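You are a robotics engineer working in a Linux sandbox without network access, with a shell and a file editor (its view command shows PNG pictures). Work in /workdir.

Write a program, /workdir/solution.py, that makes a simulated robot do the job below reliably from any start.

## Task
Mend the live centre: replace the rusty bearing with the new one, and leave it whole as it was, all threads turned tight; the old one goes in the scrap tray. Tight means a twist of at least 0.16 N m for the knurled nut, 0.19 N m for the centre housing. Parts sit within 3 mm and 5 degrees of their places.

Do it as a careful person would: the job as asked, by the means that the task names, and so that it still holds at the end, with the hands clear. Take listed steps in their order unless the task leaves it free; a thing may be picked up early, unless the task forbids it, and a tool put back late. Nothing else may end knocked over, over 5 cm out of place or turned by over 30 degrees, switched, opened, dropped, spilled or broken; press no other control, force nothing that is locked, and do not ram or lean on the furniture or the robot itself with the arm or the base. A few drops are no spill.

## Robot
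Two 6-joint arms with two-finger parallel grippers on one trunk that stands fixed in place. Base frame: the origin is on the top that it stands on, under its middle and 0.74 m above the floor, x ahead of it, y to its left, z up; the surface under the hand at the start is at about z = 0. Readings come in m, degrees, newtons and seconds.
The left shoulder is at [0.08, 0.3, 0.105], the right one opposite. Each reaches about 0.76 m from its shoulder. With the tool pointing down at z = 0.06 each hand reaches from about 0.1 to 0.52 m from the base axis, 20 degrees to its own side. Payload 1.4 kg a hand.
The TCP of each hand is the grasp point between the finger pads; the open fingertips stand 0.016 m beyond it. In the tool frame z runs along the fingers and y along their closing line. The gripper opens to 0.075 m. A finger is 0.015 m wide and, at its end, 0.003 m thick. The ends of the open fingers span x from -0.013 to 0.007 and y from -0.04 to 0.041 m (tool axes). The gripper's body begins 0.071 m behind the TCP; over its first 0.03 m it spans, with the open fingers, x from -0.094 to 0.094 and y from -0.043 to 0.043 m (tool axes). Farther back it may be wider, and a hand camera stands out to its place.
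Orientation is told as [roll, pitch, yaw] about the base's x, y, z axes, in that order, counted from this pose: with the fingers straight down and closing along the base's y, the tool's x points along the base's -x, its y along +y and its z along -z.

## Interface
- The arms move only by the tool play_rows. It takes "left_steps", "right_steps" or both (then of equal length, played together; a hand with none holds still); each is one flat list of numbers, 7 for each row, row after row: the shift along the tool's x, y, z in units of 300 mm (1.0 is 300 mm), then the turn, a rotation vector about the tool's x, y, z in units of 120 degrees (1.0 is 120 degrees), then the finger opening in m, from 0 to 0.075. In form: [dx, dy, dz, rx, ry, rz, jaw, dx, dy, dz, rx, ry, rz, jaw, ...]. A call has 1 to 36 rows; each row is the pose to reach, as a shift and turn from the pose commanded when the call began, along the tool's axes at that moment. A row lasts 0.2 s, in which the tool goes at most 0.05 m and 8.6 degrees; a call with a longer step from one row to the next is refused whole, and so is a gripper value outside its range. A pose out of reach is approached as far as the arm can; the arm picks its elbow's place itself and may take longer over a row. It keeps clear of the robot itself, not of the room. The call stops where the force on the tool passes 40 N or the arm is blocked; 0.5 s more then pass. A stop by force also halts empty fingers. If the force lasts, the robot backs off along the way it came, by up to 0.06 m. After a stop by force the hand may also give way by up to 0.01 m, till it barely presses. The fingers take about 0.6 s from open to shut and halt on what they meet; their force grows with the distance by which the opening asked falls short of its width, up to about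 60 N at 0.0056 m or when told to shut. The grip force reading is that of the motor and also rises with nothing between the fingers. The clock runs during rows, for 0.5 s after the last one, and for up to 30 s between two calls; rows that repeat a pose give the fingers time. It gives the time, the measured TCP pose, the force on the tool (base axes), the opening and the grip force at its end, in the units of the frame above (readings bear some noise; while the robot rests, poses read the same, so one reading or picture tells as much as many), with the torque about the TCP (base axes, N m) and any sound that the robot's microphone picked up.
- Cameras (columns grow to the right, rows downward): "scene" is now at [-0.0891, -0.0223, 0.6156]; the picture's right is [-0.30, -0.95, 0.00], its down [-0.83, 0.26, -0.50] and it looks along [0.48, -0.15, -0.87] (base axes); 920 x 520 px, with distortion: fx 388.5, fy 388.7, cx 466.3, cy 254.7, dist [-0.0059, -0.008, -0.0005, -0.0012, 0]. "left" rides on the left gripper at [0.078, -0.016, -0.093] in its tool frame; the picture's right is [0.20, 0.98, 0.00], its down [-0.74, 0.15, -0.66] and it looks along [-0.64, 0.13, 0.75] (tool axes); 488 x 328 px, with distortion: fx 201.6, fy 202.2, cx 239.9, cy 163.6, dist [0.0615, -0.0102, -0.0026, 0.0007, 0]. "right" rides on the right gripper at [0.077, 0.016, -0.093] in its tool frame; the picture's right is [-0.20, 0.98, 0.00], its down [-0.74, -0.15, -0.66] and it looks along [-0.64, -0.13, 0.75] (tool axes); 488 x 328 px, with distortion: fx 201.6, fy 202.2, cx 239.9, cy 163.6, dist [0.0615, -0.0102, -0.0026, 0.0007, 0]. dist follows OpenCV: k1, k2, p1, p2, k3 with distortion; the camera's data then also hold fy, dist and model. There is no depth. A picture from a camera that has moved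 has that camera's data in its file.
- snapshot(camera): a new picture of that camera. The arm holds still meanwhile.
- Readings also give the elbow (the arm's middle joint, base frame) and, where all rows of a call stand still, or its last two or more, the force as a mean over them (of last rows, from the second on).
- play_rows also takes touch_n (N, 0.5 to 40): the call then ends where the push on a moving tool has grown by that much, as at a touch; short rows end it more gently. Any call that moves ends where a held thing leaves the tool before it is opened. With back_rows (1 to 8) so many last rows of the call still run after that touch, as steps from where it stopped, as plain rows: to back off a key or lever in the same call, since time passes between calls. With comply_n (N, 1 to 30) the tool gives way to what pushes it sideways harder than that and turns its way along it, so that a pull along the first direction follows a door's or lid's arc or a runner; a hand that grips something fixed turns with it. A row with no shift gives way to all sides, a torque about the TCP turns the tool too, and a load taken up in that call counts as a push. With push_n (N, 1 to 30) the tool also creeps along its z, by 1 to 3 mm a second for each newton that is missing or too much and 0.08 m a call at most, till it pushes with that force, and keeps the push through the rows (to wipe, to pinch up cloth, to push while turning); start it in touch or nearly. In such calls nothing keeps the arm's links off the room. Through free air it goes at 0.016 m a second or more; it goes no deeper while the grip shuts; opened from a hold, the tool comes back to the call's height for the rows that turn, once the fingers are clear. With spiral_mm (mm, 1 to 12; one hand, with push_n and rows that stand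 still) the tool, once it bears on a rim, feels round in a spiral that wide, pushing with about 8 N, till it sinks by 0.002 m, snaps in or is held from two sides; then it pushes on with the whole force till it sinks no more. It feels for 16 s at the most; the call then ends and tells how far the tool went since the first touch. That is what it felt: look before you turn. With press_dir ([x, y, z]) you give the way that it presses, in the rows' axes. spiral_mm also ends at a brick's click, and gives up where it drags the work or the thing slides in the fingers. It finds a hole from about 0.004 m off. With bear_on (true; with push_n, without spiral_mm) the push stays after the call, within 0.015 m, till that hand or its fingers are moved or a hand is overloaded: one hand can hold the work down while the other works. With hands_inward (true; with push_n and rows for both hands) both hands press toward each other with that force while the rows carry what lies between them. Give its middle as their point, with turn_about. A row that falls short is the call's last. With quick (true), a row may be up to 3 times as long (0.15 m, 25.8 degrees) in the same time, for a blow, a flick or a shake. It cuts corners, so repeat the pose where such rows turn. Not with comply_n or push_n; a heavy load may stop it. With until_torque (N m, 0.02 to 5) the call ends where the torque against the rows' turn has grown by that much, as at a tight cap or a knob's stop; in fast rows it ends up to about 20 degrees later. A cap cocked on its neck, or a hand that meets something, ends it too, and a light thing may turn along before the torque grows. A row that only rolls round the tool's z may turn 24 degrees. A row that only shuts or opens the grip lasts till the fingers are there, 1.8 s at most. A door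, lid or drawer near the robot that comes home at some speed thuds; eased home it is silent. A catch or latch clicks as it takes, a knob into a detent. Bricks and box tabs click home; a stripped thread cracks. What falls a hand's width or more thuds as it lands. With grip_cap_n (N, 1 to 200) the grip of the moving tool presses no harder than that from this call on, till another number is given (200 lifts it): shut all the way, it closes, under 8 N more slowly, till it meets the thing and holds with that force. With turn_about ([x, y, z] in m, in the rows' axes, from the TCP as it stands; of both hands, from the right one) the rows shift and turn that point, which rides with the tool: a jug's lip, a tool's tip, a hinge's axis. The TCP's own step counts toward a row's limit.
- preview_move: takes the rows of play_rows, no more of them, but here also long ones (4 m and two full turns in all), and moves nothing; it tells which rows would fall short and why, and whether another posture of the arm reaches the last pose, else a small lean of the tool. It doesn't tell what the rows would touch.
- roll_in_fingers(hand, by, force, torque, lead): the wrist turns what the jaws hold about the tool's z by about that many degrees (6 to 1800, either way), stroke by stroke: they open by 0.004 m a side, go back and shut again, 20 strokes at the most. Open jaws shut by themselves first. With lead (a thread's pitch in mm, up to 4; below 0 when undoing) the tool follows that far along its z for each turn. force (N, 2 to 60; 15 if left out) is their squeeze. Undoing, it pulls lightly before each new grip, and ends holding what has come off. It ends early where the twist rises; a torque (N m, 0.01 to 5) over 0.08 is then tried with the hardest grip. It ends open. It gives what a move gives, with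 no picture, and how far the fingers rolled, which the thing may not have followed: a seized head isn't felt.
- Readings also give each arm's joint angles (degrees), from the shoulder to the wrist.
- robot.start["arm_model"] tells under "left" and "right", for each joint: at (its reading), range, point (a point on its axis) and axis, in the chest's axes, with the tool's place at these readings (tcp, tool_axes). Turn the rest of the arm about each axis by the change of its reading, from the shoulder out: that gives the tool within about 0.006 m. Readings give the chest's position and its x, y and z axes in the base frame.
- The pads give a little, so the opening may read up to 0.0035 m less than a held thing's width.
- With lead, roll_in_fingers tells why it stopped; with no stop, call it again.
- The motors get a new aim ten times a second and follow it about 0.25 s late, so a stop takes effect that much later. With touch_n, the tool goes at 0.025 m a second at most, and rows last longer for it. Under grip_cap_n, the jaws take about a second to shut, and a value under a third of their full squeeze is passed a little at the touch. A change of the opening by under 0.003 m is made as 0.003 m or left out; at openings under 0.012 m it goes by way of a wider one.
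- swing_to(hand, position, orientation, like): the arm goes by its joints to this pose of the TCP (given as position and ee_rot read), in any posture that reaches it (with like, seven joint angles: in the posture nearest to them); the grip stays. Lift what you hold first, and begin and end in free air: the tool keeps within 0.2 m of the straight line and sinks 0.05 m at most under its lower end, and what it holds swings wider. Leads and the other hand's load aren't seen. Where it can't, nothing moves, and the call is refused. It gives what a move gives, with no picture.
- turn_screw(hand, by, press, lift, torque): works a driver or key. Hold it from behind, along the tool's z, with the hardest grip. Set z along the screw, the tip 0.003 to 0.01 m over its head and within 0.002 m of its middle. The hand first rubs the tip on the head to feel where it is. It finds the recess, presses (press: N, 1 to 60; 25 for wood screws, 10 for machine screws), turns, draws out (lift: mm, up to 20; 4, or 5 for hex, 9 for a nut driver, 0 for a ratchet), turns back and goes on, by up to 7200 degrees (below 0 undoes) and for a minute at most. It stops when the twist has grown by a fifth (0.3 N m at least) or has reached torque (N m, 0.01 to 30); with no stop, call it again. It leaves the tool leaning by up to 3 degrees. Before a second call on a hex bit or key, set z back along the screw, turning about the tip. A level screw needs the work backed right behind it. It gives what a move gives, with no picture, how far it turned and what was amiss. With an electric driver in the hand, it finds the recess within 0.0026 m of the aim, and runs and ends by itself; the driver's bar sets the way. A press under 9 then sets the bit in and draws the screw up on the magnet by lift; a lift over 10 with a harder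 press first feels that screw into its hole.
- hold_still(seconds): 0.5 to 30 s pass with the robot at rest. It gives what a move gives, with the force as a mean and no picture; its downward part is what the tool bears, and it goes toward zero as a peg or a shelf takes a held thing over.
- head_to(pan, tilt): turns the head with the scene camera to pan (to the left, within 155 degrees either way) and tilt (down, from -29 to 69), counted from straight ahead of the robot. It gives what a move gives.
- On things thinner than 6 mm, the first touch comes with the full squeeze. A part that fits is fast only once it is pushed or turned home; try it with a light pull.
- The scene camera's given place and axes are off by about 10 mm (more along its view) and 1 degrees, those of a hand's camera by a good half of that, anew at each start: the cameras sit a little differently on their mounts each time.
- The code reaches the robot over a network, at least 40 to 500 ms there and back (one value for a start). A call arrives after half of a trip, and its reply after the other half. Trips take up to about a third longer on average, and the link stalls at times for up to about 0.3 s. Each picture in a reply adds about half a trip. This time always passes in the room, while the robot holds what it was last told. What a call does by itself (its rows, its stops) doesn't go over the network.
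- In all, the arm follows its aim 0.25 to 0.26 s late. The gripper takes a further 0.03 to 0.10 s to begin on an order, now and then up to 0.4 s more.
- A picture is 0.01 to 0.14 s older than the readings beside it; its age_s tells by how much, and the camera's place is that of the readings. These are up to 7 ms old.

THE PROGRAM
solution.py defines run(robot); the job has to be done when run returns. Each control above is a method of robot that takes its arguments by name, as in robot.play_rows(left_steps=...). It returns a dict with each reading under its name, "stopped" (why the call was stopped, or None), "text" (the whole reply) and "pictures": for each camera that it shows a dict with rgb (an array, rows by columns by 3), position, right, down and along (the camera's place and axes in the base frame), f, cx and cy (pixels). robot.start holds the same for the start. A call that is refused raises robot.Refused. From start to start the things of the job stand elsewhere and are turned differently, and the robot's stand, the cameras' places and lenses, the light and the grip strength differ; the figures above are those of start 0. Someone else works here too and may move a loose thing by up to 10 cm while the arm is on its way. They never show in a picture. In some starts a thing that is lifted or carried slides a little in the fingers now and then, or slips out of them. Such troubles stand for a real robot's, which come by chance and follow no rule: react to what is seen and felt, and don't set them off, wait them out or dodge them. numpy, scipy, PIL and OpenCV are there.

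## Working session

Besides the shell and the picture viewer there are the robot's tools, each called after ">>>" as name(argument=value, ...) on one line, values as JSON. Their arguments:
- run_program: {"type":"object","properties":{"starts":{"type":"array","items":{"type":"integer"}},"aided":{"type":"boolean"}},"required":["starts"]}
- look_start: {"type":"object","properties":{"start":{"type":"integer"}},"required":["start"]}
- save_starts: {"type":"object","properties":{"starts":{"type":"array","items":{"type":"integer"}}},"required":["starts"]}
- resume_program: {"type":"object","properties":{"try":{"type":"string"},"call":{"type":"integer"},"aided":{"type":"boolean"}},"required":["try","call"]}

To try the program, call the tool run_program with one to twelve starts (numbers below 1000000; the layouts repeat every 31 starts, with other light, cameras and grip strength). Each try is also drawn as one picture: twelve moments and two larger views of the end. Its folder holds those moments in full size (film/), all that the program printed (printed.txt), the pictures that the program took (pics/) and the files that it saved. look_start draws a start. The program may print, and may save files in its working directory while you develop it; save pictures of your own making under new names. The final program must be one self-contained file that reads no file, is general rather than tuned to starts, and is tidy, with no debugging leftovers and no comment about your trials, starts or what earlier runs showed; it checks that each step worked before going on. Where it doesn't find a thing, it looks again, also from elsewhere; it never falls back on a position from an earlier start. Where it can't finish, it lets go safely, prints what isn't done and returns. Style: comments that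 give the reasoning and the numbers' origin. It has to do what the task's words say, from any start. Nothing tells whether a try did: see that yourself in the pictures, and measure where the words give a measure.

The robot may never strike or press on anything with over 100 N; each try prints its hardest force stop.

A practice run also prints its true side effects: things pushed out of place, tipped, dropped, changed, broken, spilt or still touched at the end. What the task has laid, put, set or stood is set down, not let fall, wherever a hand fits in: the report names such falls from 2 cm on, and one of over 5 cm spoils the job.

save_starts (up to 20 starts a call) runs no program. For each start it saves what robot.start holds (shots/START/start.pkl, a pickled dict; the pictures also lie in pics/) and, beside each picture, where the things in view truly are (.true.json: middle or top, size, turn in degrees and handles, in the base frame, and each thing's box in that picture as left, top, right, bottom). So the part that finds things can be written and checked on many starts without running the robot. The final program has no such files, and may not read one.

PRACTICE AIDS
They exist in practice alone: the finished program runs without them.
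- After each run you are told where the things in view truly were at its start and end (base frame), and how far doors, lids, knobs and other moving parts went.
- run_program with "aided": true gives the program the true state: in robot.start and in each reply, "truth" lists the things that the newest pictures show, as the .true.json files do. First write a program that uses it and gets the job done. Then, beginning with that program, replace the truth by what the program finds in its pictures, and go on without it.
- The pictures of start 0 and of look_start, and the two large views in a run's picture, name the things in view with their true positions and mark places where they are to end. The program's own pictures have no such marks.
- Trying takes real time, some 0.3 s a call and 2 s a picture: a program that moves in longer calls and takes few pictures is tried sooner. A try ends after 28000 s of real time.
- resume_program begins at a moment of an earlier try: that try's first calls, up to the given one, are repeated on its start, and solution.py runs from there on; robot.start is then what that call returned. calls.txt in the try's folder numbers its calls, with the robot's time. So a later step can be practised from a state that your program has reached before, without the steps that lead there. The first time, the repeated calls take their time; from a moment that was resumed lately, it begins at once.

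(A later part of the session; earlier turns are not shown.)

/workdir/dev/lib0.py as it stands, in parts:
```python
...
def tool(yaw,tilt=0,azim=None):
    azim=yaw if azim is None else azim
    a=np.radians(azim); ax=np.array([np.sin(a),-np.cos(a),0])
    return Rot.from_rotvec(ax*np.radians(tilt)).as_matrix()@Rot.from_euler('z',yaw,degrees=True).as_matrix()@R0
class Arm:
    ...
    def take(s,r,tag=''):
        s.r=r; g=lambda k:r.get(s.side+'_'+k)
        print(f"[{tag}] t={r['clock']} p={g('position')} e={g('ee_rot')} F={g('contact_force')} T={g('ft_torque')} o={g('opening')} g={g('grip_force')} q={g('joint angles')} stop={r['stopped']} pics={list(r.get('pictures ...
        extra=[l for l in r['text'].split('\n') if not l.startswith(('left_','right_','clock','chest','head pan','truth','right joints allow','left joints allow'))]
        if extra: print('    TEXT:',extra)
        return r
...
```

View /tmp/a.png

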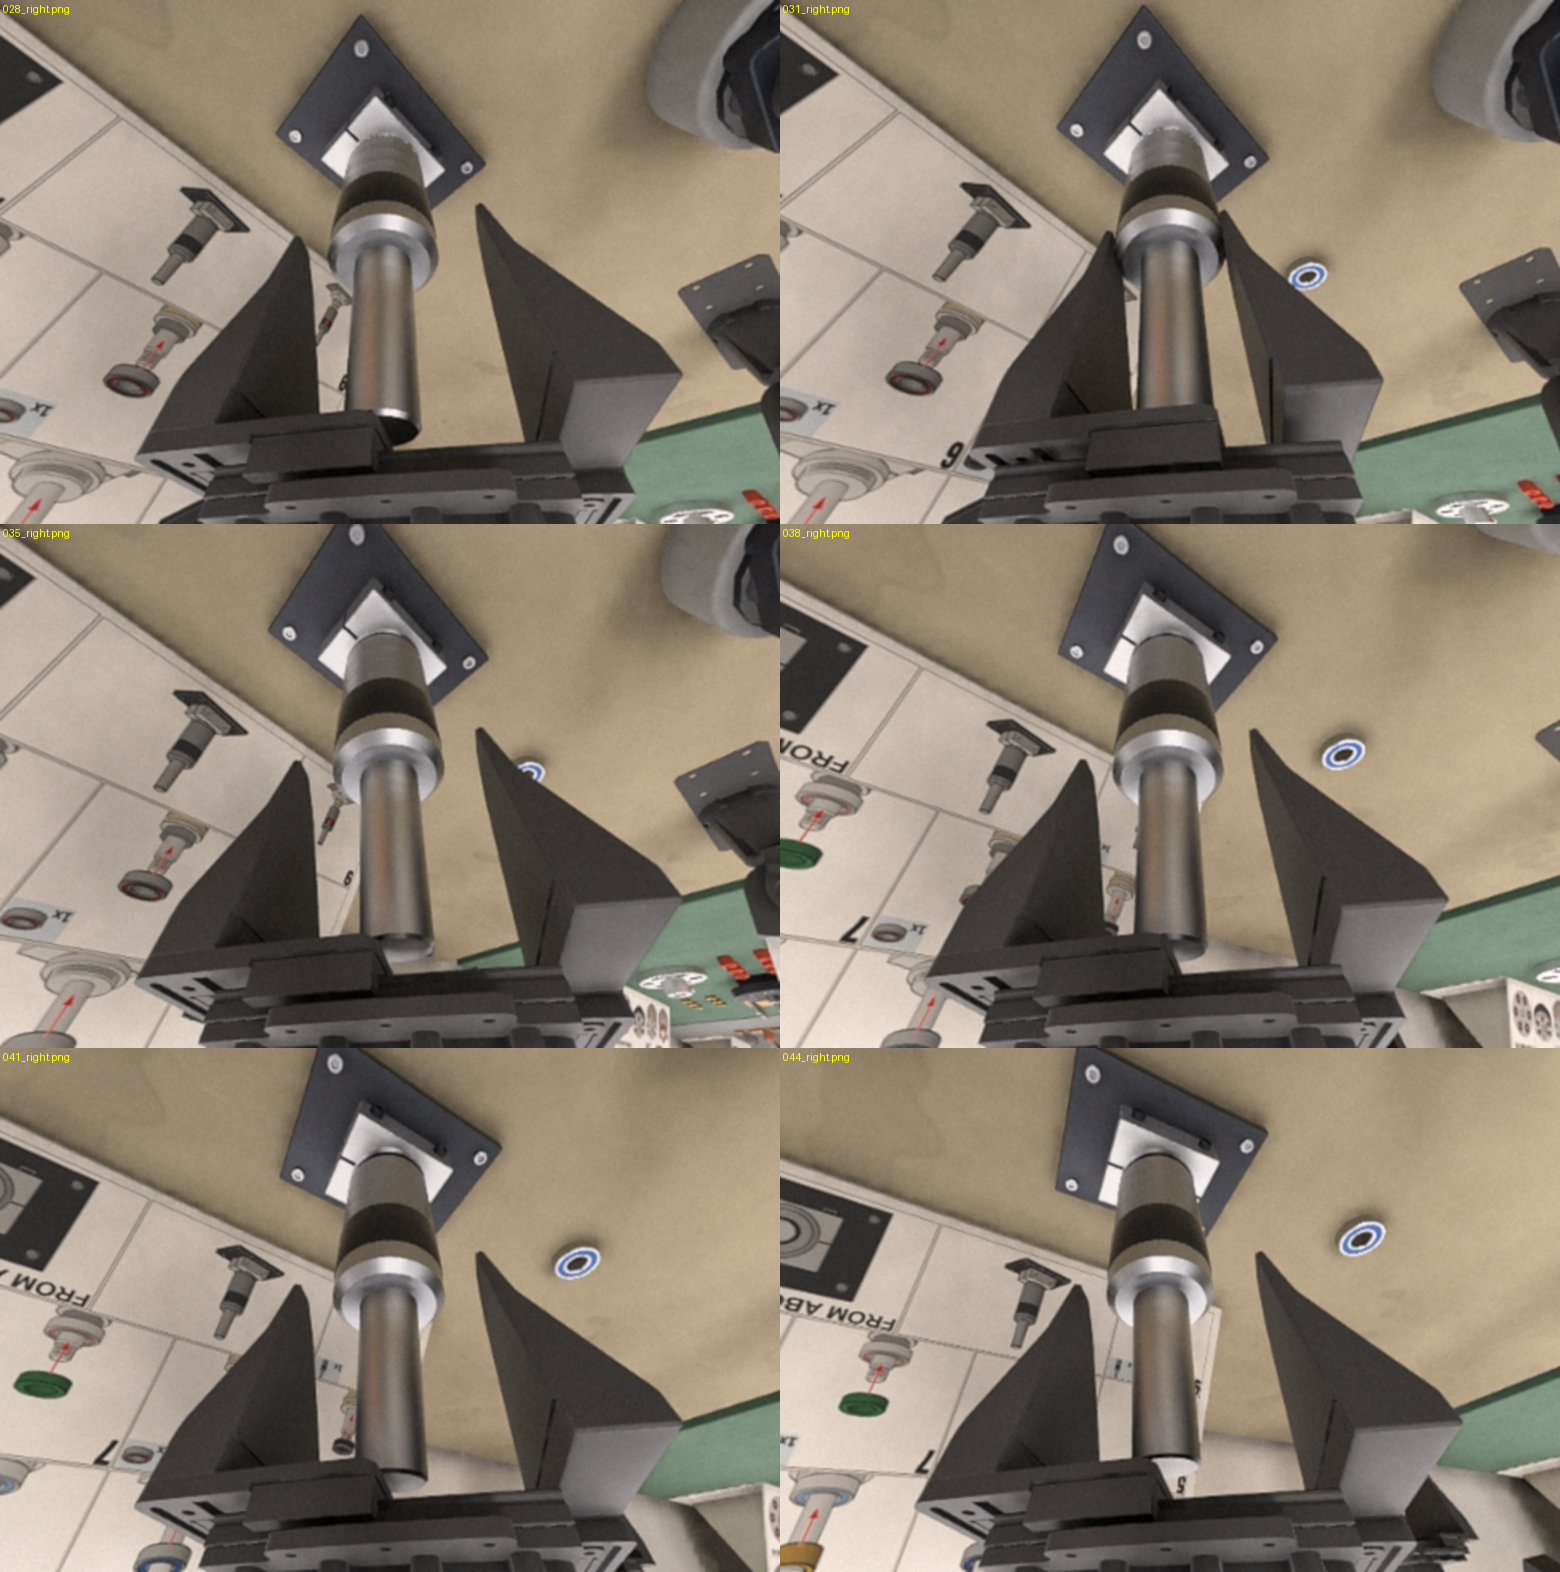

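View /workdir/runs/005_start2/film.png

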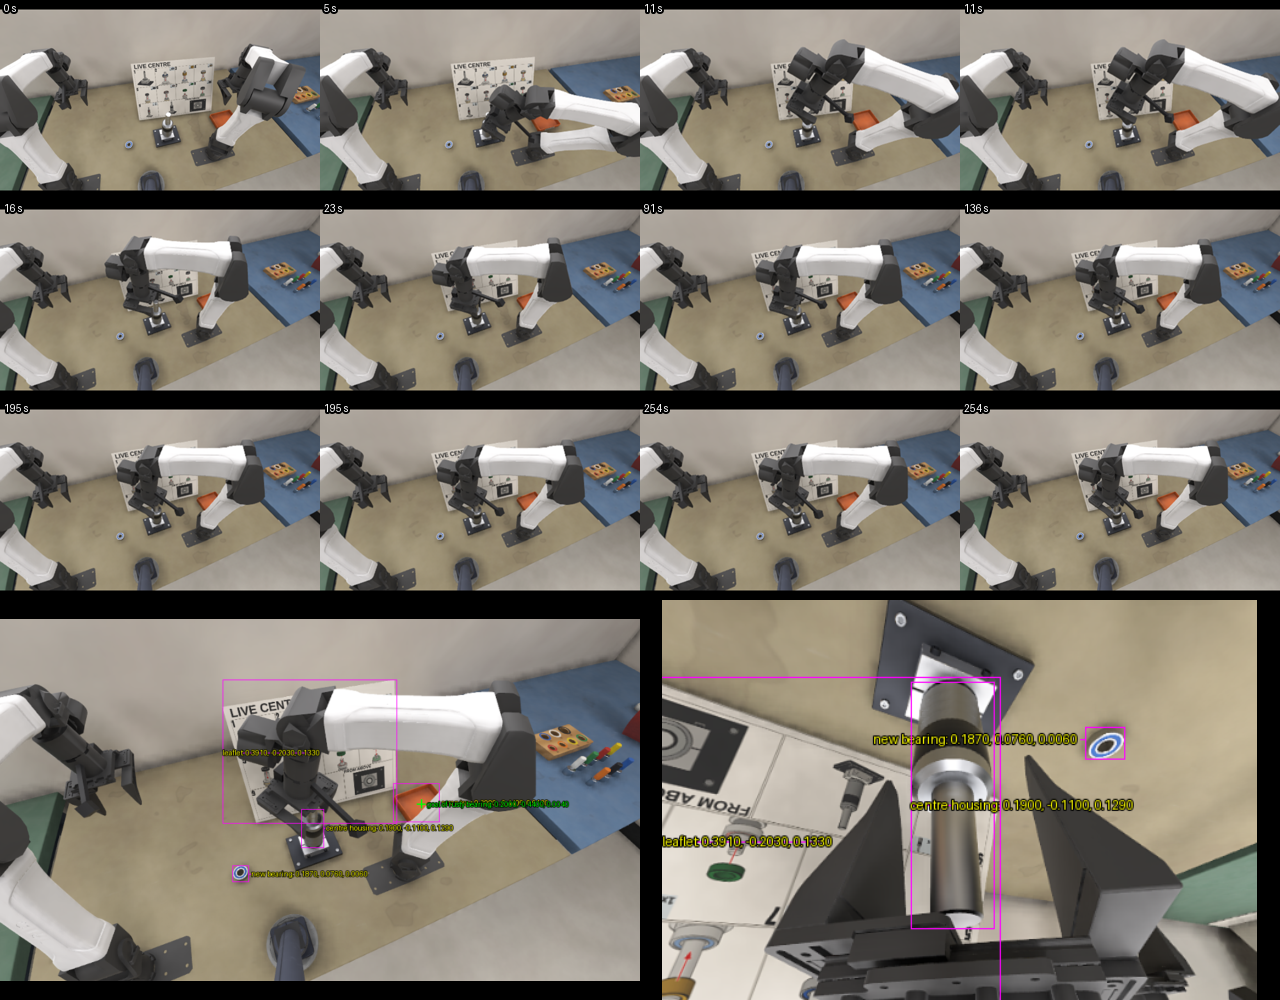

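```bash
cd /workdir/dev; cat > lib1.py <<'E'
LOG=[]
class Arm2(Arm):
    def swing(s,p,R):
        s.cp=np.array(p,float); s.cR=R; r=Arm.swing(s,p,R); s.rec('swing'); return r
    def rec(s,tag):
        LOG.append(dict(tag=tag,side=s.side,cp=s.cp.copy(),cR=s.cR.copy(),r={k:v for k,v in s.r.items() if k not in('pictures','truth')}))
    def to(s,p,R=None,jaw=None,step=0.03,ang=7,hold=0,tag='to',n=None,**kw):
        R=s.cR if R is None else R
        jaw=s.jaw if jaw is None else jaw; s.jaw=jaw
        d=s.cR.T@(np.array(p,float)-s.cp); w=Rot.from_matrix(s.cR.T@R).as_rotvec()
        n=n or int(min(36-hold,max(1,np.ceil(np.linalg.norm(d)/step),np.ceil(np.degrees(np.linalg.norm(w))/ang))))
        rows=[]
        for i in list(range(1,n+1))+[n]*hold: rows+=list(d*i/n/0.3)+list(np.degrees(w)*i/n/120)+[jaw]
        r=s.take(s.rb.play_rows(**{s.side+'_steps':[float(x) for x in rows]},**kw),tag)
        s.cp=np.array(p,float); s.cR=R
        if 'commanded pose is now the measured' in r['text']: s.cp=s.p; s.cR=s.R
        s.rec(tag); return r
    def wait(s,t):
        s.take(s.rb.hold_still(seconds=t),'hold'); s.rec('hold')
    def snap(s,cam=None):
        r=s.rb.snapshot(camera=cam or s.side)
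        LOG.append(dict(tag='snap',side=s.side,cam=cam or s.side,pic=r['pictures'][cam or s.side],truth=r.get('truth'),r={k:v for k,v in s.r.items() if k not in('pictures','truth')},cp=s.cp.copy(),cR=s.cR.copy()))
        return r
def dump(robot):
    pickle.dump(dict(log=LOG,start=robot.start),open('log.pkl','wb'))
E
cat > e3.py <<'E'
def run(robot):
    t0=time.time()
    T={t['name']:t for t in robot.start['truth']}
    H=np.array(T['centre housing']['centre']); H[2]=0
    side='right' if H[1]<0 else 'left'; B=np.array([0.06,-0.3 if side=='right' else 0.3,0])
    a=Arm2(robot,side)
    az=np.degrees(np.arctan2(H[1]-B[1],H[0]-B[0])); u=np.array([np.cos(np.radians(az)),np.sin(np.radians(az)),0]); v=np.array([-u[1],u[0],0]); Z=np.array([0,0,1.])
    try:
        a.swing(a.p*[1,1,0]+Z*0.24,tool(0,30))
        a.swing(H-u*0.02+Z*0.25,tool(az,35)); a.wait(1); a.wait(2)
        a.to(H-u*0.07+Z*0.2,tool(az,25)); a.snap()
        a.to(H-u*0.06+Z*0.15,tool(az,15)); a.snap()
        a.to(H+Z*0.16,tool(az,0),step=0.015); a.snap()
        rng=np.random.default_rng(0)
        for i in range(14):
            a.to(H+Z*0.158+rng.uniform(-1,1,3)*[0.008,0.008,0.005],tool(az,0))
        a.wait(2)
        for y in (40,80,0,-40,-80,0):
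            a.to(H+Z*0.155,tool(az+y,0),ang=20); a.snap()
    finally:
        dump(robot); print('wall',time.time()-t0,t0)
E
cat lib0.py lib1.py e3.py > ../solution.py
```

```text
(no output)
```

>>> run_program(starts=[0,1,3,4,5,9], aided=true)

```text
start 0: the program ran to its end; ended at 33 s after 37 calls; force stops 0; side effects: none; picture: runs/006_start0/film.png
truly, at the start (base frame, m): new bearing middle [0.106, 0.034, 0.006], turned -109.0 degrees; centre housing middle [0.14, -0.16, 0.124], turned -90.0 degrees; scrap tray middle [0.15, -0.49, 0.013], turned -88.0 degrees; leaflet middle [0.352, -0.253, 0.133], turned -82.0 degrees
truly, at the end (base frame, m): new bearing middle [0.106, 0.034, 0.006], turned -109.0 degrees; centre housing middle [0.14, -0.16, 0.124], turned -90.0 degrees; leaflet middle [0.352, -0.253, 0.133], turned -82.0 degrees; scrap tray middle [0.15, -0.49, 0.013], turned -88.0 degrees
=[1.0, -0.4, -0.5] T=[0.02, -0.01, 0.02] o=0.075 g=0.0 q=[61.5, -13.9, 0.0, 109.9, 84.9, 90.8, 0.9] stop=None pics=[]
[to] t=18.2 p=[0.1421, -0.1636, 0.1565] e=[-0.8, 0.9, 59.6] F=[-1.5, -1.2, -2.2] T=[0.03, -0.03, -0.03] o=0.075 g=0.1 q=[59.8, -13.8, 0.0, 109.6, 85.0, 90.8, 0.1] stop=None pics=[]
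[to] t=19.0 p=[0.1463, -0.1626, 0.1577] e=[-0.8, 0.6, 59.7] F=[-2.3, -0.8, -2.7] T=[-0.03, -0.04, -0.04] o=0.075 g=0.0 q=[58.9, -13.3, 0.0, 109.0, 85.0, 90.8, -0.8] stop=None pics=[]
[to] t=19.8 p=[0.1463, -0.1627, 0.1568] e=[-0.8, 0.8, 60.1] F=[0.7, 1.5, 1.0] T=[-0.05, 0.0, 0.01] o=0.075 g=0.0 q=[59.0, -13.3, 0.0, 109.2, 84.9, 90.8, -1.1] stop=None pics=[]
[to] t=20.5 p=[0.1457, -0.1629, 0.1564] e=[-0.8, 0.9, 60.1] F=[1.0, 1.3, 0.7] T=[-0.07, 0.01, 0.02] o=0.075 g=0.1 q=[59.1, -13.3, 0.0, 109.3, 84.9, 90.8, -1.0] stop=None pics=[]
[to] t=21.3 p=[0.1419, -0.1586, 0.1592] e=[-0.8, 0.2, 60.9] F=[-0.8, -2.1, -1.8] T=[0.0, -0.06, 0.04] o=0.075 g=0.0 q=[60.8, -13.4, 0.0, 108.6, 85.0, 90.8, -0.1] stop=None pics=[]
[to] t=22.1 p=[0.1417, -0.159, 0.1585] e=[-0.8, 0.3, 60.7] F=[2.2, 0.7, 1.4] T=[-0.04, -0.01, 0.01] o=0.075 g=0.1 q=[60.7, -13.4, 0.0, 108.9, 84.9, 90.8, 0.1] stop=None pics=[]
[hold] t=24.6 p=[0.1414, -0.1593, 0.1581] e=[-0.8, 0.4, 60.7] F=[1.2, 0.9, 2.8] T=[-0.05, -0.03, 0.01] o=0.075 g=0.1 q=[60.8, -13.5, 0.0, 109.0, 84.9, 90.8, 0.1] stop=None pics=[]
[to] t=25.6 p=[0.141, -0.1591, 0.1577] e=[-0.5, 0.4, 95.7] F=[1.7, 2.2, 1.4] T=[-0.02, -0.07, -0.04] o=0.075 g=0.1 q=[68.0, -15.2, 0.0, 110.3, 85.0, 90.7, -27.7] stop=None pics=[]
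[to] t=26.9 p=[0.143, -0.1557, 0.1571] e=[-1.4, 0.1, 136.5] F=[1.4, 1.4, 0.9] T=[0.05, -0.04, -0.06] o=0.075 g=0.0 q=[74.3, -20.2, 0.0, 113.9, 85.2, 90.7, -62.2] stop=None pics=[]
[to] t=28.5 p=[0.1383, -0.1685, 0.1531] e=[-0.7, 1.7, 64.2] F=[-1.5, -1.4, -1.7] T=[-0.06, -0.01, 0.02] o=0.075 g=0.1 q=[61.0, -14.6, 0.0, 111.2, 85.0, 90.7, -3.2] stop=None pics=[]
[to] t=29.6 p=[0.1422, -0.1631, 0.1548] e=[-1.0, 0.3, 24.8] F=[0.6, 1.1, 0.3] T=[-0.03, -0.01, -0.01] o=0.075 g=0.0 q=[52.4, -15.2, 0.0, 111.0, 84.9, 90.7, 27.6] stop=None pics=[]
[to] t=31.1 p=[0.1441, -0.1576, 0.1572] e=[0.7, -1.3, -15.9] F=[0.7, 0.7, 1.5] T=[-0.01, -0.04, 0.03] o=0.075 g=0.0 q=[46.6, -20.3, 0.0, 113.6, 85.5, 90.8, 62.5] stop=None pics=[]
[to] t=32.7 p=[0.1364, -0.1679, 0.1538] e=[-0.8, 1.5, 56.1] F=[-0.2, -1.9, -2.4] T=[-0.06, -0.03, -0.04] o=0.075 g=0.1 q=[59.7, -14.7, 0.0, 111.1, 85.2, 90.7, 3.6] stop=None pics=[]
wall 44.51287388801575 1798121945.1973135

start 1: the program ran to its end; ended at 37 s after 37 calls; force stops 0; side effects: none; picture: runs/006_start1/film.png
truly, at the start (base frame, m): new bearing middle [0.225, 0.278, 0.006], turned 112.0 degrees; centre housing middle [0.19, 0.19, 0.124], turned -90.0 degrees; scrap top [0.2, -0.14, 0.004], turned -88.0 degrees; leaflet middle [0.468, 0.167, 0.133], turned -84.0 degrees; scrap tray middle [0.2, -0.14, 0.013], turned -88.0 degrees
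truly, at the end (base frame, m): new bearing middle [0.225, 0.278, 0.006], turned 112.0 degrees; centre housing middle [0.19, 0.19, 0.124], turned -90.0 degrees; scrap top [0.2, -0.14, 0.004], turned -88.0 degrees; scrap tray middle [0.2, -0.14, 0.013], turned -88.0 degrees; leaflet middle [0.468, 0.167, 0.133], turned -84.0 degrees
] T=[-0.06, -0.02, -0.01] o=0.0749 g=0.1 q=[40.7, -12.8, 0.0, 108.4, 84.2, 89.3, 0.1] stop=None pics=[]
[to] t=19.7 p=[0.1894, 0.1876, 0.1604] e=[-0.7, -0.6, -40.4] F=[-0.7, 1.3, -0.4] T=[-0.07, -0.01, -0.02] o=0.0749 g=0.1 q=[40.4, -12.3, 0.0, 107.4, 84.4, 89.3, 0.0] stop=None pics=[]
[to] t=20.6 p=[0.1931, 0.191, 0.1595] e=[-0.6, -0.4, -39.8] F=[-2.9, 0.8, -1.1] T=[-0.04, 0.04, 0.04] o=0.0749 g=0.0 q=[38.9, -12.0, 0.0, 107.4, 84.3, 89.4, -0.9] stop=None pics=[]
[to] t=21.5 p=[0.1922, 0.1888, 0.1593] e=[-0.7, -0.5, -40.5] F=[0.4, -0.1, 1.3] T=[0.06, 0.08, -0.03] o=0.0749 g=0.1 q=[39.6, -12.0, 0.0, 107.4, 84.1, 89.3, -0.9] stop=None pics=[]
[to] t=22.4 p=[0.1921, 0.1891, 0.1593] e=[-0.6, -0.5, -40.5] F=[0.7, 0.5, 1.2] T=[-0.03, 0.03, -0.02] o=0.0749 g=0.0 q=[39.6, -12.1, 0.0, 107.4, 84.1, 89.3, -0.9] stop=None pics=[]
[to] t=23.2 p=[0.1916, 0.1907, 0.1599] e=[-0.6, -0.2, -40.3] F=[0.1, -0.9, -1.2] T=[-0.04, -0.01, 0.02] o=0.0749 g=0.1 q=[39.3, -12.1, 0.0, 107.4, 84.5, 89.4, -1.0] stop=None pics=[]
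[to] t=24.2 p=[0.189, 0.1902, 0.1572] e=[-0.7, 0.2, -40.7] F=[1.4, -0.9, 2.3] T=[-0.02, 0.01, -0.07] o=0.0749 g=0.0 q=[40.0, -12.1, 0.0, 108.1, 84.3, 89.3, -0.7] stop=None pics=[]
[hold] t=27.1 p=[0.1888, 0.1901, 0.157] e=[-0.7, 0.3, -40.6] F=[2.3, -0.7, 1.6] T=[-0.02, 0.01, -0.01] o=0.0749 g=0.0 q=[40.0, -12.1, 0.0, 108.1, 84.3, 89.3, -0.6] stop=None pics=[]
[to] t=28.4 p=[0.1913, 0.1885, 0.1561] e=[-0.2, 0.8, -3.8] F=[2.0, -1.8, 2.0] T=[-0.03, -0.02, -0.05] o=0.0749 g=0.1 q=[32.7, -12.7, 0.0, 109.0, 84.4, 89.4, 28.9] stop=None pics=[]
[to] t=30.1 p=[0.1946, 0.1857, 0.1566] e=[-0.9, 0.2, 37.8] F=[1.2, -1.5, 1.8] T=[-0.03, -0.01, -0.04] o=0.0749 g=0.1 q=[26.8, -18.0, 0.0, 112.5, 84.8, 89.5, 64.6] stop=None pics=[]
[to] t=32.1 p=[0.1827, 0.1924, 0.1534] e=[-0.6, 1.2, -36.2] F=[-1.3, 1.7, -1.4] T=[0.01, 0.04, -0.01] o=0.0749 g=0.0 q=[39.7, -12.8, 0.0, 109.7, 84.3, 89.3, 3.4] stop=None pics=[]
[to] t=33.5 p=[0.1875, 0.1878, 0.1535] e=[-1.2, 0.6, -75.5] F=[1.0, -1.2, 1.7] T=[0.0, 0.05, 0.02] o=0.0749 g=0.1 q=[47.6, -12.7, 0.0, 109.5, 84.3, 89.3, -27.9] stop=None pics=[]
[to] t=34.8 p=[0.1911, 0.1854, 0.1563] e=[0.5, -1.1, -115.5] F=[1.8, -1.8, 1.6] T=[-0.05, 0.0, 0.02] o=0.0749 g=0.1 q=[53.3, -18.1, 0.0, 112.4, 84.7, 89.2, -62.2] stop=None pics=[]
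[to] t=36.6 p=[0.1835, 0.1951, 0.1529] e=[-0.7, 1.2, -45.1] F=[-1.9, 1.5, -1.5] T=[-0.06, 0.11, 0.03] o=0.0749 g=0.0 q=[40.9, -12.9, 0.0, 109.9, 84.3, 89.4, -4.2] stop=None pics=[]
wall 46.14107322692871 1798121922.8209896

start 3: the program ran to its end; ended at 49 s after 37 calls; force stops 0; side effects: none; picture: runs/006_start3/film.png
truly, at the start (base frame, m): new bearing middle [0.205, 0.2, 0.006], turned 61.0 degrees; centre housing middle [0.19, 0.09, 0.124], turned -90.0 degrees; scrap top [0.2, -0.24, 0.004], turned -88.0 degrees; scrap tray middle [0.2, -0.24, 0.013], turned -88.0 degrees; leaflet middle [0.479, -0.049, 0.133], turned -99.0 degrees
truly, at the end (base frame, m): new bearing middle [0.205, 0.2, 0.006], turned 61.0 degrees; centre housing middle [0.19, 0.09, 0.124], turned -90.0 degrees; scrap top [0.2, -0.24, 0.004], turned -88.0 degrees; scrap tray middle [0.2, -0.24, 0.013], turned -88.0 degrees; leaflet middle [0.479, -0.049, 0.133], turned -99.0 degrees
915, 0.1559] e=[-0.4, 0.4, -58.4] F=[1.0, -1.3, 0.0] T=[0.02, 0.0, -0.04] o=0.0749 g=0.1 q=[58.5, 4.1, 0.0, 93.4, 82.9, 89.6, 0.0] stop=None pics=[]
[to] t=25.9 p=[0.1899, 0.0886, 0.1602] e=[-0.4, -0.7, -58.2] F=[-1.1, 2.0, -1.6] T=[-0.08, 0.03, -0.01] o=0.0749 g=0.0 q=[58.2, 4.2, 0.0, 92.2, 83.0, 89.6, 0.0] stop=None pics=[]
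[to] t=27.2 p=[0.1953, 0.0915, 0.1604] e=[-0.3, -0.8, -57.6] F=[-0.7, 1.6, -0.8] T=[-0.03, -0.02, 0.03] o=0.0749 g=0.1 q=[56.9, 4.2, 0.0, 92.1, 83.0, 89.7, -0.7] stop=None pics=[]
[to] t=28.5 p=[0.1944, 0.09, 0.1605] e=[-0.3, -0.9, -58.0] F=[0.5, 0.3, 0.3] T=[0.0, 0.03, -0.02] o=0.0749 g=0.0 q=[57.3, 4.2, 0.0, 92.1, 82.8, 89.6, -0.7] stop=None pics=[]
[to] t=29.7 p=[0.1944, 0.0903, 0.1605] e=[-0.3, -0.9, -58.0] F=[0.1, 0.3, -0.2] T=[-0.02, 0.02, -0.03] o=0.0749 g=0.1 q=[57.3, 4.2, 0.0, 92.1, 82.8, 89.7, -0.7] stop=None pics=[]
[to] t=30.9 p=[0.1937, 0.0913, 0.1607] e=[-0.3, -0.7, -58.0] F=[1.7, -1.4, 1.0] T=[-0.03, -0.03, 0.02] o=0.0749 g=0.1 q=[57.3, 4.1, 0.0, 92.1, 83.1, 89.7, -0.7] stop=None pics=[]
[to] t=32.1 p=[0.1905, 0.0907, 0.1585] e=[-0.4, -0.3, -58.4] F=[1.1, -1.5, 0.5] T=[-0.02, 0.01, -0.07] o=0.0749 g=0.1 q=[57.9, 4.1, 0.0, 92.7, 82.9, 89.6, -0.5] stop=None pics=[]
[hold] t=35.2 p=[0.1902, 0.0909, 0.1581] e=[-0.3, -0.2, -58.4] F=[2.3, -1.0, 1.4] T=[0.02, -0.01, -0.06] o=0.0749 g=0.0 q=[57.9, 4.1, 0.0, 92.8, 82.9, 89.6, -0.5] stop=None pics=[]
[to] t=36.6 p=[0.1897, 0.09, 0.1527] e=[0.4, 1.3, -22.9] F=[1.5, -2.3, 1.3] T=[0.01, 0.04, -0.02] o=0.0749 g=0.0 q=[53.0, 3.9, 0.0, 94.5, 82.9, 89.7, 30.0] stop=None pics=[]
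[to] t=38.9 p=[0.1885, 0.0899, 0.1549] e=[0.6, 0.6, 18.0] F=[1.1, -2.2, 1.1] T=[0.04, 0.04, -0.03] o=0.0749 g=0.1 q=[48.9, -1.7, 0.0, 99.5, 82.9, 89.7, 66.9] stop=None pics=[]
[to] t=41.4 p=[0.1846, 0.0942, 0.1548] e=[-0.3, 0.7, -53.3] F=[-1.0, 2.4, -1.2] T=[0.0, 0.02, 0.03] o=0.0749 g=0.1 q=[57.7, 3.6, 0.0, 94.3, 82.9, 89.6, 4.4] stop=None pics=[]
[to] t=43.7 p=[0.1891, 0.0892, 0.1545] e=[-0.7, 0.5, -94.7] F=[2.7, -1.4, 1.2] T=[0.01, 0.01, 0.03] o=0.0749 g=0.1 q=[63.6, 3.5, 0.0, 94.4, 82.9, 89.6, -31.1] stop=None pics=[]
[to] t=45.7 p=[0.1887, 0.092, 0.1552] e=[-0.7, -0.1, -133.3] F=[1.1, -1.8, 2.0] T=[0.02, 0.0, 0.04] o=0.0749 g=0.1 q=[67.4, -1.9, 0.0, 99.7, 82.9, 89.6, -65.9] stop=None pics=[]
[to] t=48.4 p=[0.1869, 0.0955, 0.1547] e=[-0.4, 0.7, -62.2] F=[-1.4, 1.8, -1.9] T=[0.0, -0.01, -0.01] o=0.0749 g=0.1 q=[58.6, 3.7, 0.0, 94.2, 82.9, 89.7, -3.6] stop=None pics=[]
wall 58.585761308670044 1798121918.094994

start 4: the program ran to its end; ended at 39 s after 37 calls; force stops 0; side effects: none; picture: runs/006_start4/film.png
truly, at the start (base frame, m): new bearing middle [0.029, -0.181, 0.006], turned 107.0 degrees; centre housing middle [0.212, -0.156, 0.124], turned -45.0 degrees; scrap top [0.453, -0.382, 0.004], turned -43.0 degrees; scrap tray middle [0.453, -0.382, 0.013], turned -43.0 degrees; leaflet middle [0.449, -0.003, 0.133], turned -39.0 degrees
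truly, at the end (base frame, m): new bearing middle [0.029, -0.181, 0.006], turned 107.0 degrees; centre housing middle [0.212, -0.156, 0.124], turned -45.0 degrees; scrap top [0.453, -0.382, 0.004], turned -43.0 degrees; leaflet middle [0.449, -0.003, 0.133], turned -39.0 degrees; scrap tray middle [0.453, -0.382, 0.013], turned -43.0 degrees
073, -0.1536, 0.1538] e=[-0.1, 0.9, 43.6] F=[1.1, 0.4, -1.1] T=[0.03, 0.0, 0.01] o=0.075 g=0.1 q=[44.7, -3.4, 0.0, 101.5, 82.8, 90.1, 1.1] stop=None pics=[]
[to] t=21.3 p=[0.2129, -0.1567, 0.1573] e=[-0.2, 0.4, 42.9] F=[-0.8, -0.3, -1.4] T=[0.04, 0.0, -0.05] o=0.075 g=0.1 q=[43.2, -3.4, 0.0, 100.6, 83.2, 90.2, 0.3] stop=None pics=[]
[to] t=22.2 p=[0.215, -0.1547, 0.1585] e=[-0.2, 0.0, 43.2] F=[-2.6, -0.9, -2.6] T=[0.03, -0.01, -0.05] o=0.075 g=0.2 q=[43.2, -3.0, 0.0, 99.9, 83.1, 90.2, 0.0] stop=None pics=[]
[to] t=23.3 p=[0.214, -0.1561, 0.1563] e=[-0.2, 0.4, 43.2] F=[0.3, 2.9, 1.6] T=[-0.04, 0.0, -0.06] o=0.075 g=0.2 q=[43.2, -3.1, 0.0, 100.5, 83.0, 90.2, 0.0] stop=None pics=[]
[to] t=24.2 p=[0.2138, -0.1563, 0.1562] e=[-0.1, 0.5, 43.2] F=[0.2, 0.6, 0.7] T=[-0.03, 0.0, -0.02] o=0.075 g=0.0 q=[43.2, -3.1, 0.0, 100.6, 83.0, 90.1, 0.0] stop=None pics=[]
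[to] t=25.1 p=[0.212, -0.1536, 0.1578] e=[-0.1, 0.3, 43.7] F=[-0.3, -1.1, -1.7] T=[0.03, -0.05, 0.06] o=0.075 g=0.0 q=[43.9, -3.1, 0.0, 100.2, 83.2, 90.1, 0.3] stop=None pics=[]
[to] t=26.1 p=[0.2124, -0.1533, 0.1575] e=[-0.1, 0.1, 43.6] F=[1.3, 1.4, 2.1] T=[0.0, 0.02, 0.0] o=0.075 g=0.0 q=[43.9, -3.1, 0.0, 100.2, 83.0, 90.1, 0.3] stop=None pics=[]
[hold] t=28.9 p=[0.2123, -0.1535, 0.1574] e=[-0.1, 0.1, 43.6] F=[1.8, 2.4, 0.0] T=[-0.02, 0.03, 0.04] o=0.075 g=0.1 q=[43.9, -3.1, 0.0, 100.3, 83.0, 90.1, 0.3] stop=None pics=[]
[to] t=30.0 p=[0.2115, -0.155, 0.1548] e=[0.2, 0.7, 79.0] F=[0.7, 1.5, 1.6] T=[0.02, 0.0, -0.07] o=0.075 g=0.1 q=[49.7, -4.5, 0.0, 102.3, 82.9, 90.2, -29.3] stop=None pics=[]
[to] t=31.7 p=[0.2146, -0.1533, 0.1557] e=[-0.4, 0.0, 119.9] F=[1.0, 2.7, 1.4] T=[-0.02, 0.01, -0.02] o=0.075 g=0.1 q=[54.4, -9.7, 0.0, 106.4, 82.9, 90.1, -65.5] stop=None pics=[]
[to] t=33.6 p=[0.2082, -0.1629, 0.1537] e=[0.0, 1.1, 48.0] F=[-1.8, -1.1, -2.4] T=[-0.02, 0.02, 0.06] o=0.075 g=0.0 q=[43.8, -4.5, 0.0, 102.6, 83.0, 90.1, -4.2] stop=None pics=[]
[to] t=35.2 p=[0.2127, -0.1578, 0.1533] e=[-0.7, 0.9, 7.7] F=[1.9, 1.9, 0.9] T=[-0.02, 0.0, 0.0] o=0.075 g=0.2 q=[37.1, -4.4, 0.0, 102.6, 82.9, 90.2, 29.4] stop=None pics=[]
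[to] t=36.8 p=[0.2145, -0.1544, 0.1555] e=[0.3, -0.4, -31.9] F=[1.7, 0.9, 1.3] T=[0.03, -0.04, -0.03] o=0.075 g=0.0 q=[32.7, -9.8, 0.0, 106.5, 82.8, 90.2, 64.6] stop=None pics=[]
[to] t=38.9 p=[0.206, -0.161, 0.1533] e=[-0.2, 1.2, 40.4] F=[-1.4, -2.7, -2.5] T=[-0.06, 0.04, -0.05] o=0.075 g=0.0 q=[43.1, -4.5, 0.0, 102.7, 83.0, 90.2, 2.7] stop=None pics=[]
wall 48.06147265434265 1798121943.7995105

start 5: the program ran to its end; ended at 38 s after 37 calls; force stops 0; side effects: none; picture: runs/006_start5/film.png
truly, at the start (base frame, m): new bearing middle [0.175, 0.037, 0.006], turned 51.0 degrees; centre housing middle [0.19, -0.21, 0.124], turned -90.0 degrees; scrap top [0.2, -0.54, 0.004], turned -88.0 degrees; leaflet middle [0.442, -0.198, 0.133], turned -87.0 degrees; scrap tray middle [0.2, -0.54, 0.013], turned -88.0 degrees
truly, at the end (base frame, m): new bearing middle [0.175, 0.037, 0.006], turned 51.0 degrees; centre housing middle [0.19, -0.21, 0.124], turned -90.0 degrees; leaflet middle [0.442, -0.198, 0.133], turned -87.0 degrees; scrap tray middle [0.2, -0.54, 0.013], turned -88.0 degrees
, 0.0, 34.5] F=[1.2, 0.1, -0.4] T=[0.06, -0.02, -0.01] o=0.075 g=0.2 q=[35.6, -14.0, 0.0, 109.2, 84.8, 89.8, 1.1] stop=None pics=[]
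[to] t=20.2 p=[0.1958, -0.2068, 0.1626] e=[0.2, -0.9, 34.0] F=[-1.0, -0.3, -1.6] T=[0.04, -0.03, -0.06] o=0.075 g=0.0 q=[34.2, -14.0, 0.0, 108.1, 85.0, 89.8, 0.1] stop=None pics=[]
[to] t=21.2 p=[0.1978, -0.2056, 0.1615] e=[0.2, -0.5, 34.2] F=[-2.6, -0.7, -2.0] T=[-0.01, 0.01, -0.05] o=0.075 g=0.1 q=[34.2, -13.1, 0.0, 107.8, 84.9, 89.8, -0.1] stop=None pics=[]
[to] t=22.1 p=[0.1973, -0.2065, 0.1601] e=[0.2, -0.3, 34.3] F=[0.9, 1.0, 0.6] T=[0.0, 0.07, -0.04] o=0.075 g=0.0 q=[34.1, -13.2, 0.0, 108.1, 84.8, 89.8, -0.2] stop=None pics=[]
[to] t=23.0 p=[0.1971, -0.2066, 0.1601] e=[0.2, -0.2, 34.3] F=[0.8, 0.2, 0.5] T=[0.03, 0.02, -0.01] o=0.075 g=0.0 q=[34.1, -13.2, 0.0, 108.1, 84.8, 89.8, -0.2] stop=None pics=[]
[to] t=23.9 p=[0.1946, -0.2028, 0.1612] e=[0.2, -0.2, 35.1] F=[0.3, -0.9, -2.1] T=[0.03, -0.02, 0.0] o=0.075 g=0.2 q=[35.5, -13.2, 0.0, 107.9, 85.0, 89.8, 0.4] stop=None pics=[]
[to] t=24.8 p=[0.1955, -0.2032, 0.1611] e=[0.2, -0.5, 34.7] F=[1.0, 0.9, 0.9] T=[-0.03, 0.01, -0.02] o=0.075 g=0.1 q=[35.2, -13.3, 0.0, 108.0, 84.8, 89.8, 0.5] stop=None pics=[]
[hold] t=27.6 p=[0.1953, -0.2034, 0.161] e=[0.2, -0.4, 34.7] F=[1.0, 1.6, 0.7] T=[0.0, 0.02, -0.01] o=0.075 g=0.1 q=[35.2, -13.3, 0.0, 108.0, 84.8, 89.8, 0.5] stop=None pics=[]
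[to] t=28.7 p=[0.195, -0.2033, 0.1604] e=[-0.2, -0.8, 70.2] F=[2.2, 0.4, 2.0] T=[0.01, 0.01, -0.02] o=0.075 g=0.1 q=[42.5, -15.0, 0.0, 109.3, 84.8, 89.8, -27.7] stop=None pics=[]
[to] t=30.4 p=[0.1983, -0.2014, 0.1601] e=[-1.7, -1.0, 112.1] F=[1.5, 0.5, 1.8] T=[0.04, 0.0, -0.04] o=0.075 g=0.1 q=[48.8, -20.0, 0.0, 112.8, 85.3, 89.9, -63.3] stop=None pics=[]
[to] t=32.5 p=[0.1892, -0.2116, 0.1576] e=[0.2, 0.4, 38.7] F=[-1.5, -0.5, -1.0] T=[-0.03, 0.03, 0.04] o=0.075 g=0.1 q=[35.1, -14.8, 0.0, 110.0, 85.1, 89.8, -3.5] stop=None pics=[]
[to] t=33.9 p=[0.1943, -0.2088, 0.1578] e=[0.0, 0.5, -0.9] F=[0.6, 1.1, 0.0] T=[-0.02, 0.01, 0.03] o=0.075 g=0.0 q=[26.7, -14.9, 0.0, 110.1, 85.2, 89.8, 27.6] stop=None pics=[]
[to] t=35.5 p=[0.2005, -0.2046, 0.1607] e=[1.7, -0.7, -41.5] F=[3.0, 1.2, 1.1] T=[0.0, -0.03, 0.06] o=0.075 g=0.1 q=[20.8, -19.8, 0.0, 112.6, 85.4, 89.8, 62.2] stop=None pics=[]
[to] t=37.6 p=[0.1868, -0.2102, 0.1573] e=[0.2, 0.5, 30.6] F=[-0.4, -1.7, -1.1] T=[-0.02, 0.05, -0.04] o=0.075 g=0.1 q=[34.1, -15.0, 0.0, 110.2, 85.2, 89.8, 3.5] stop=None pics=[]
wall 46.753729581832886 1798121919.1427686

start 9: the program ran to its end; ended at 45 s after 37 calls; force stops 0; side effects: none; picture: runs/006_start9/film.png
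truly, at the start (base frame, m): new bearing middle [0.135, 0.129, 0.006], turned 16.0 degrees; centre housing middle [0.19, -0.06, 0.124], turned -90.0 degrees; scrap tray middle [0.2, -0.39, 0.013], turned -88.0 degrees; leaflet middle [0.419, -0.011, 0.133], turned -94.0 degrees
truly, at the end (base frame, m): new bearing middle [0.135, 0.129, 0.006], turned 16.0 degrees; centre housing middle [0.19, -0.06, 0.124], turned -90.0 degrees; leaflet middle [0.419, -0.011, 0.133], turned -94.0 degrees; scrap tray middle [0.2, -0.39, 0.013], turned -88.0 degrees
] t=22.8 p=[0.1838, -0.06, 0.1516] e=[0.4, 1.2, 62.3] F=[-0.8, -1.4, -1.7] T=[0.04, 0.01, 0.04] o=0.075 g=0.0 q=[62.4, 10.5, 0.0, 87.3, 83.4, 89.6, 0.2] stop=None pics=[]
[to] t=24.0 p=[0.1879, -0.0596, 0.1553] e=[0.4, 0.4, 61.6] F=[-1.2, -1.0, -2.1] T=[0.04, 0.01, -0.03] o=0.075 g=0.1 q=[61.7, 10.4, 0.0, 86.3, 83.6, 89.6, 0.0] stop=None pics=[]
[to] t=25.0 p=[0.1922, -0.0572, 0.1591] e=[0.4, -0.7, 61.3] F=[-2.1, -1.9, -2.3] T=[0.0, 0.03, -0.02] o=0.075 g=0.1 q=[61.2, 10.5, 0.0, 85.2, 83.6, 89.6, -0.1] stop=None pics=[]
[to] t=26.1 p=[0.1911, -0.0599, 0.1554] e=[0.4, 0.1, 61.4] F=[0.5, 1.8, 0.6] T=[0.0, 0.07, -0.03] o=0.075 g=0.0 q=[61.1, 10.4, 0.0, 86.3, 83.4, 89.6, -0.2] stop=None pics=[]
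[to] t=27.2 p=[0.191, -0.0607, 0.1551] e=[0.4, 0.3, 61.4] F=[-1.4, -0.7, -0.4] T=[0.0, 0.05, -0.05] o=0.075 g=0.0 q=[61.1, 10.4, 0.0, 86.4, 83.5, 89.6, -0.2] stop=None pics=[]
[to] t=28.3 p=[0.1912, -0.0546, 0.1616] e=[0.4, -1.1, 61.8] F=[-1.0, -3.4, -2.1] T=[0.01, 0.0, 0.01] o=0.075 g=0.1 q=[61.6, 10.5, 0.0, 84.6, 83.8, 89.6, -0.2] stop=None pics=[]
[to] t=29.4 p=[0.1891, -0.0577, 0.1577] e=[0.4, -0.1, 61.9] F=[2.3, 1.7, 1.1] T=[0.0, 0.04, 0.03] o=0.075 g=0.1 q=[61.7, 10.4, 0.0, 85.7, 83.7, 89.6, -0.1] stop=None pics=[]
[hold] t=32.3 p=[0.1884, -0.0583, 0.1572] e=[0.4, 0.0, 61.9] F=[1.5, 2.0, 1.9] T=[0.01, 0.06, 0.02] o=0.075 g=0.1 q=[61.8, 10.4, 0.0, 85.9, 83.7, 89.6, -0.1] stop=None pics=[]
[to] t=33.5 p=[0.1872, -0.0592, 0.151] e=[1.3, 1.4, 96.9] F=[1.6, 3.8, 1.4] T=[-0.03, 0.05, -0.04] o=0.075 g=0.1 q=[66.6, 10.0, 0.0, 88.0, 83.8, 89.6, -30.3] stop=None pics=[]
[to] t=35.5 p=[0.189, -0.0624, 0.1542] e=[1.3, 0.1, 138.2] F=[2.1, 3.0, 1.5] T=[-0.06, 0.04, -0.02] o=0.075 g=0.1 q=[69.9, 3.9, 0.0, 94.0, 83.3, 89.6, -68.3] stop=None pics=[]
[to] t=37.9 p=[0.1855, -0.0651, 0.1552] e=[0.4, 0.3, 64.7] F=[-1.8, -3.9, -1.5] T=[0.02, 0.02, 0.03] o=0.075 g=0.0 q=[62.0, 8.9, 0.0, 88.1, 83.3, 89.6, -2.7] stop=None pics=[]
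[to] t=40.0 p=[0.1895, -0.0581, 0.1557] e=[0.3, 0.4, 25.4] F=[1.3, 1.5, 1.2] T=[-0.01, 0.0, 0.02] o=0.075 g=0.0 q=[56.8, 9.0, 0.0, 87.9, 83.2, 89.6, 31.4] stop=None pics=[]
[to] t=41.9 p=[0.1867, -0.0602, 0.1545] e=[-0.8, 0.8, -13.6] F=[1.4, 3.0, 1.5] T=[0.02, 0.02, -0.02] o=0.075 g=0.1 q=[53.3, 4.1, 0.0, 93.8, 83.2, 89.6, 66.9] stop=None pics=[]
[to] t=44.3 p=[0.1848, -0.0643, 0.1556] e=[0.4, 0.2, 57.4] F=[-1.6, -3.6, -2.1] T=[-0.02, -0.01, -0.05] o=0.075 g=0.1 q=[61.2, 8.9, 0.0, 88.0, 83.2, 89.6, 3.9] stop=None pics=[]
wall 53.73545789718628 1798121921.8071415
```

```bash
cd /workdir; grep wall runs/*/printed.txt; ls runs
```

```text
runs/006_start0/printed.txt:wall 44.51287388801575 1798121945.1973135
runs/006_start1/printed.txt:wall 46.14107322692871 1798121922.8209896
runs/006_start3/printed.txt:wall 58.585761308670044 1798121918.094994
runs/006_start4/printed.txt:wall 48.06147265434265 1798121943.7995105
runs/006_start5/printed.txt:wall 46.753729581832886 1798121919.1427686
runs/006_start9/printed.txt:wall 53.73545789718628 1798121921.8071415
003_start2
004_start2
005_start2
006_start0
006_start1
006_start3
006_start4
006_start5
006_start9
```

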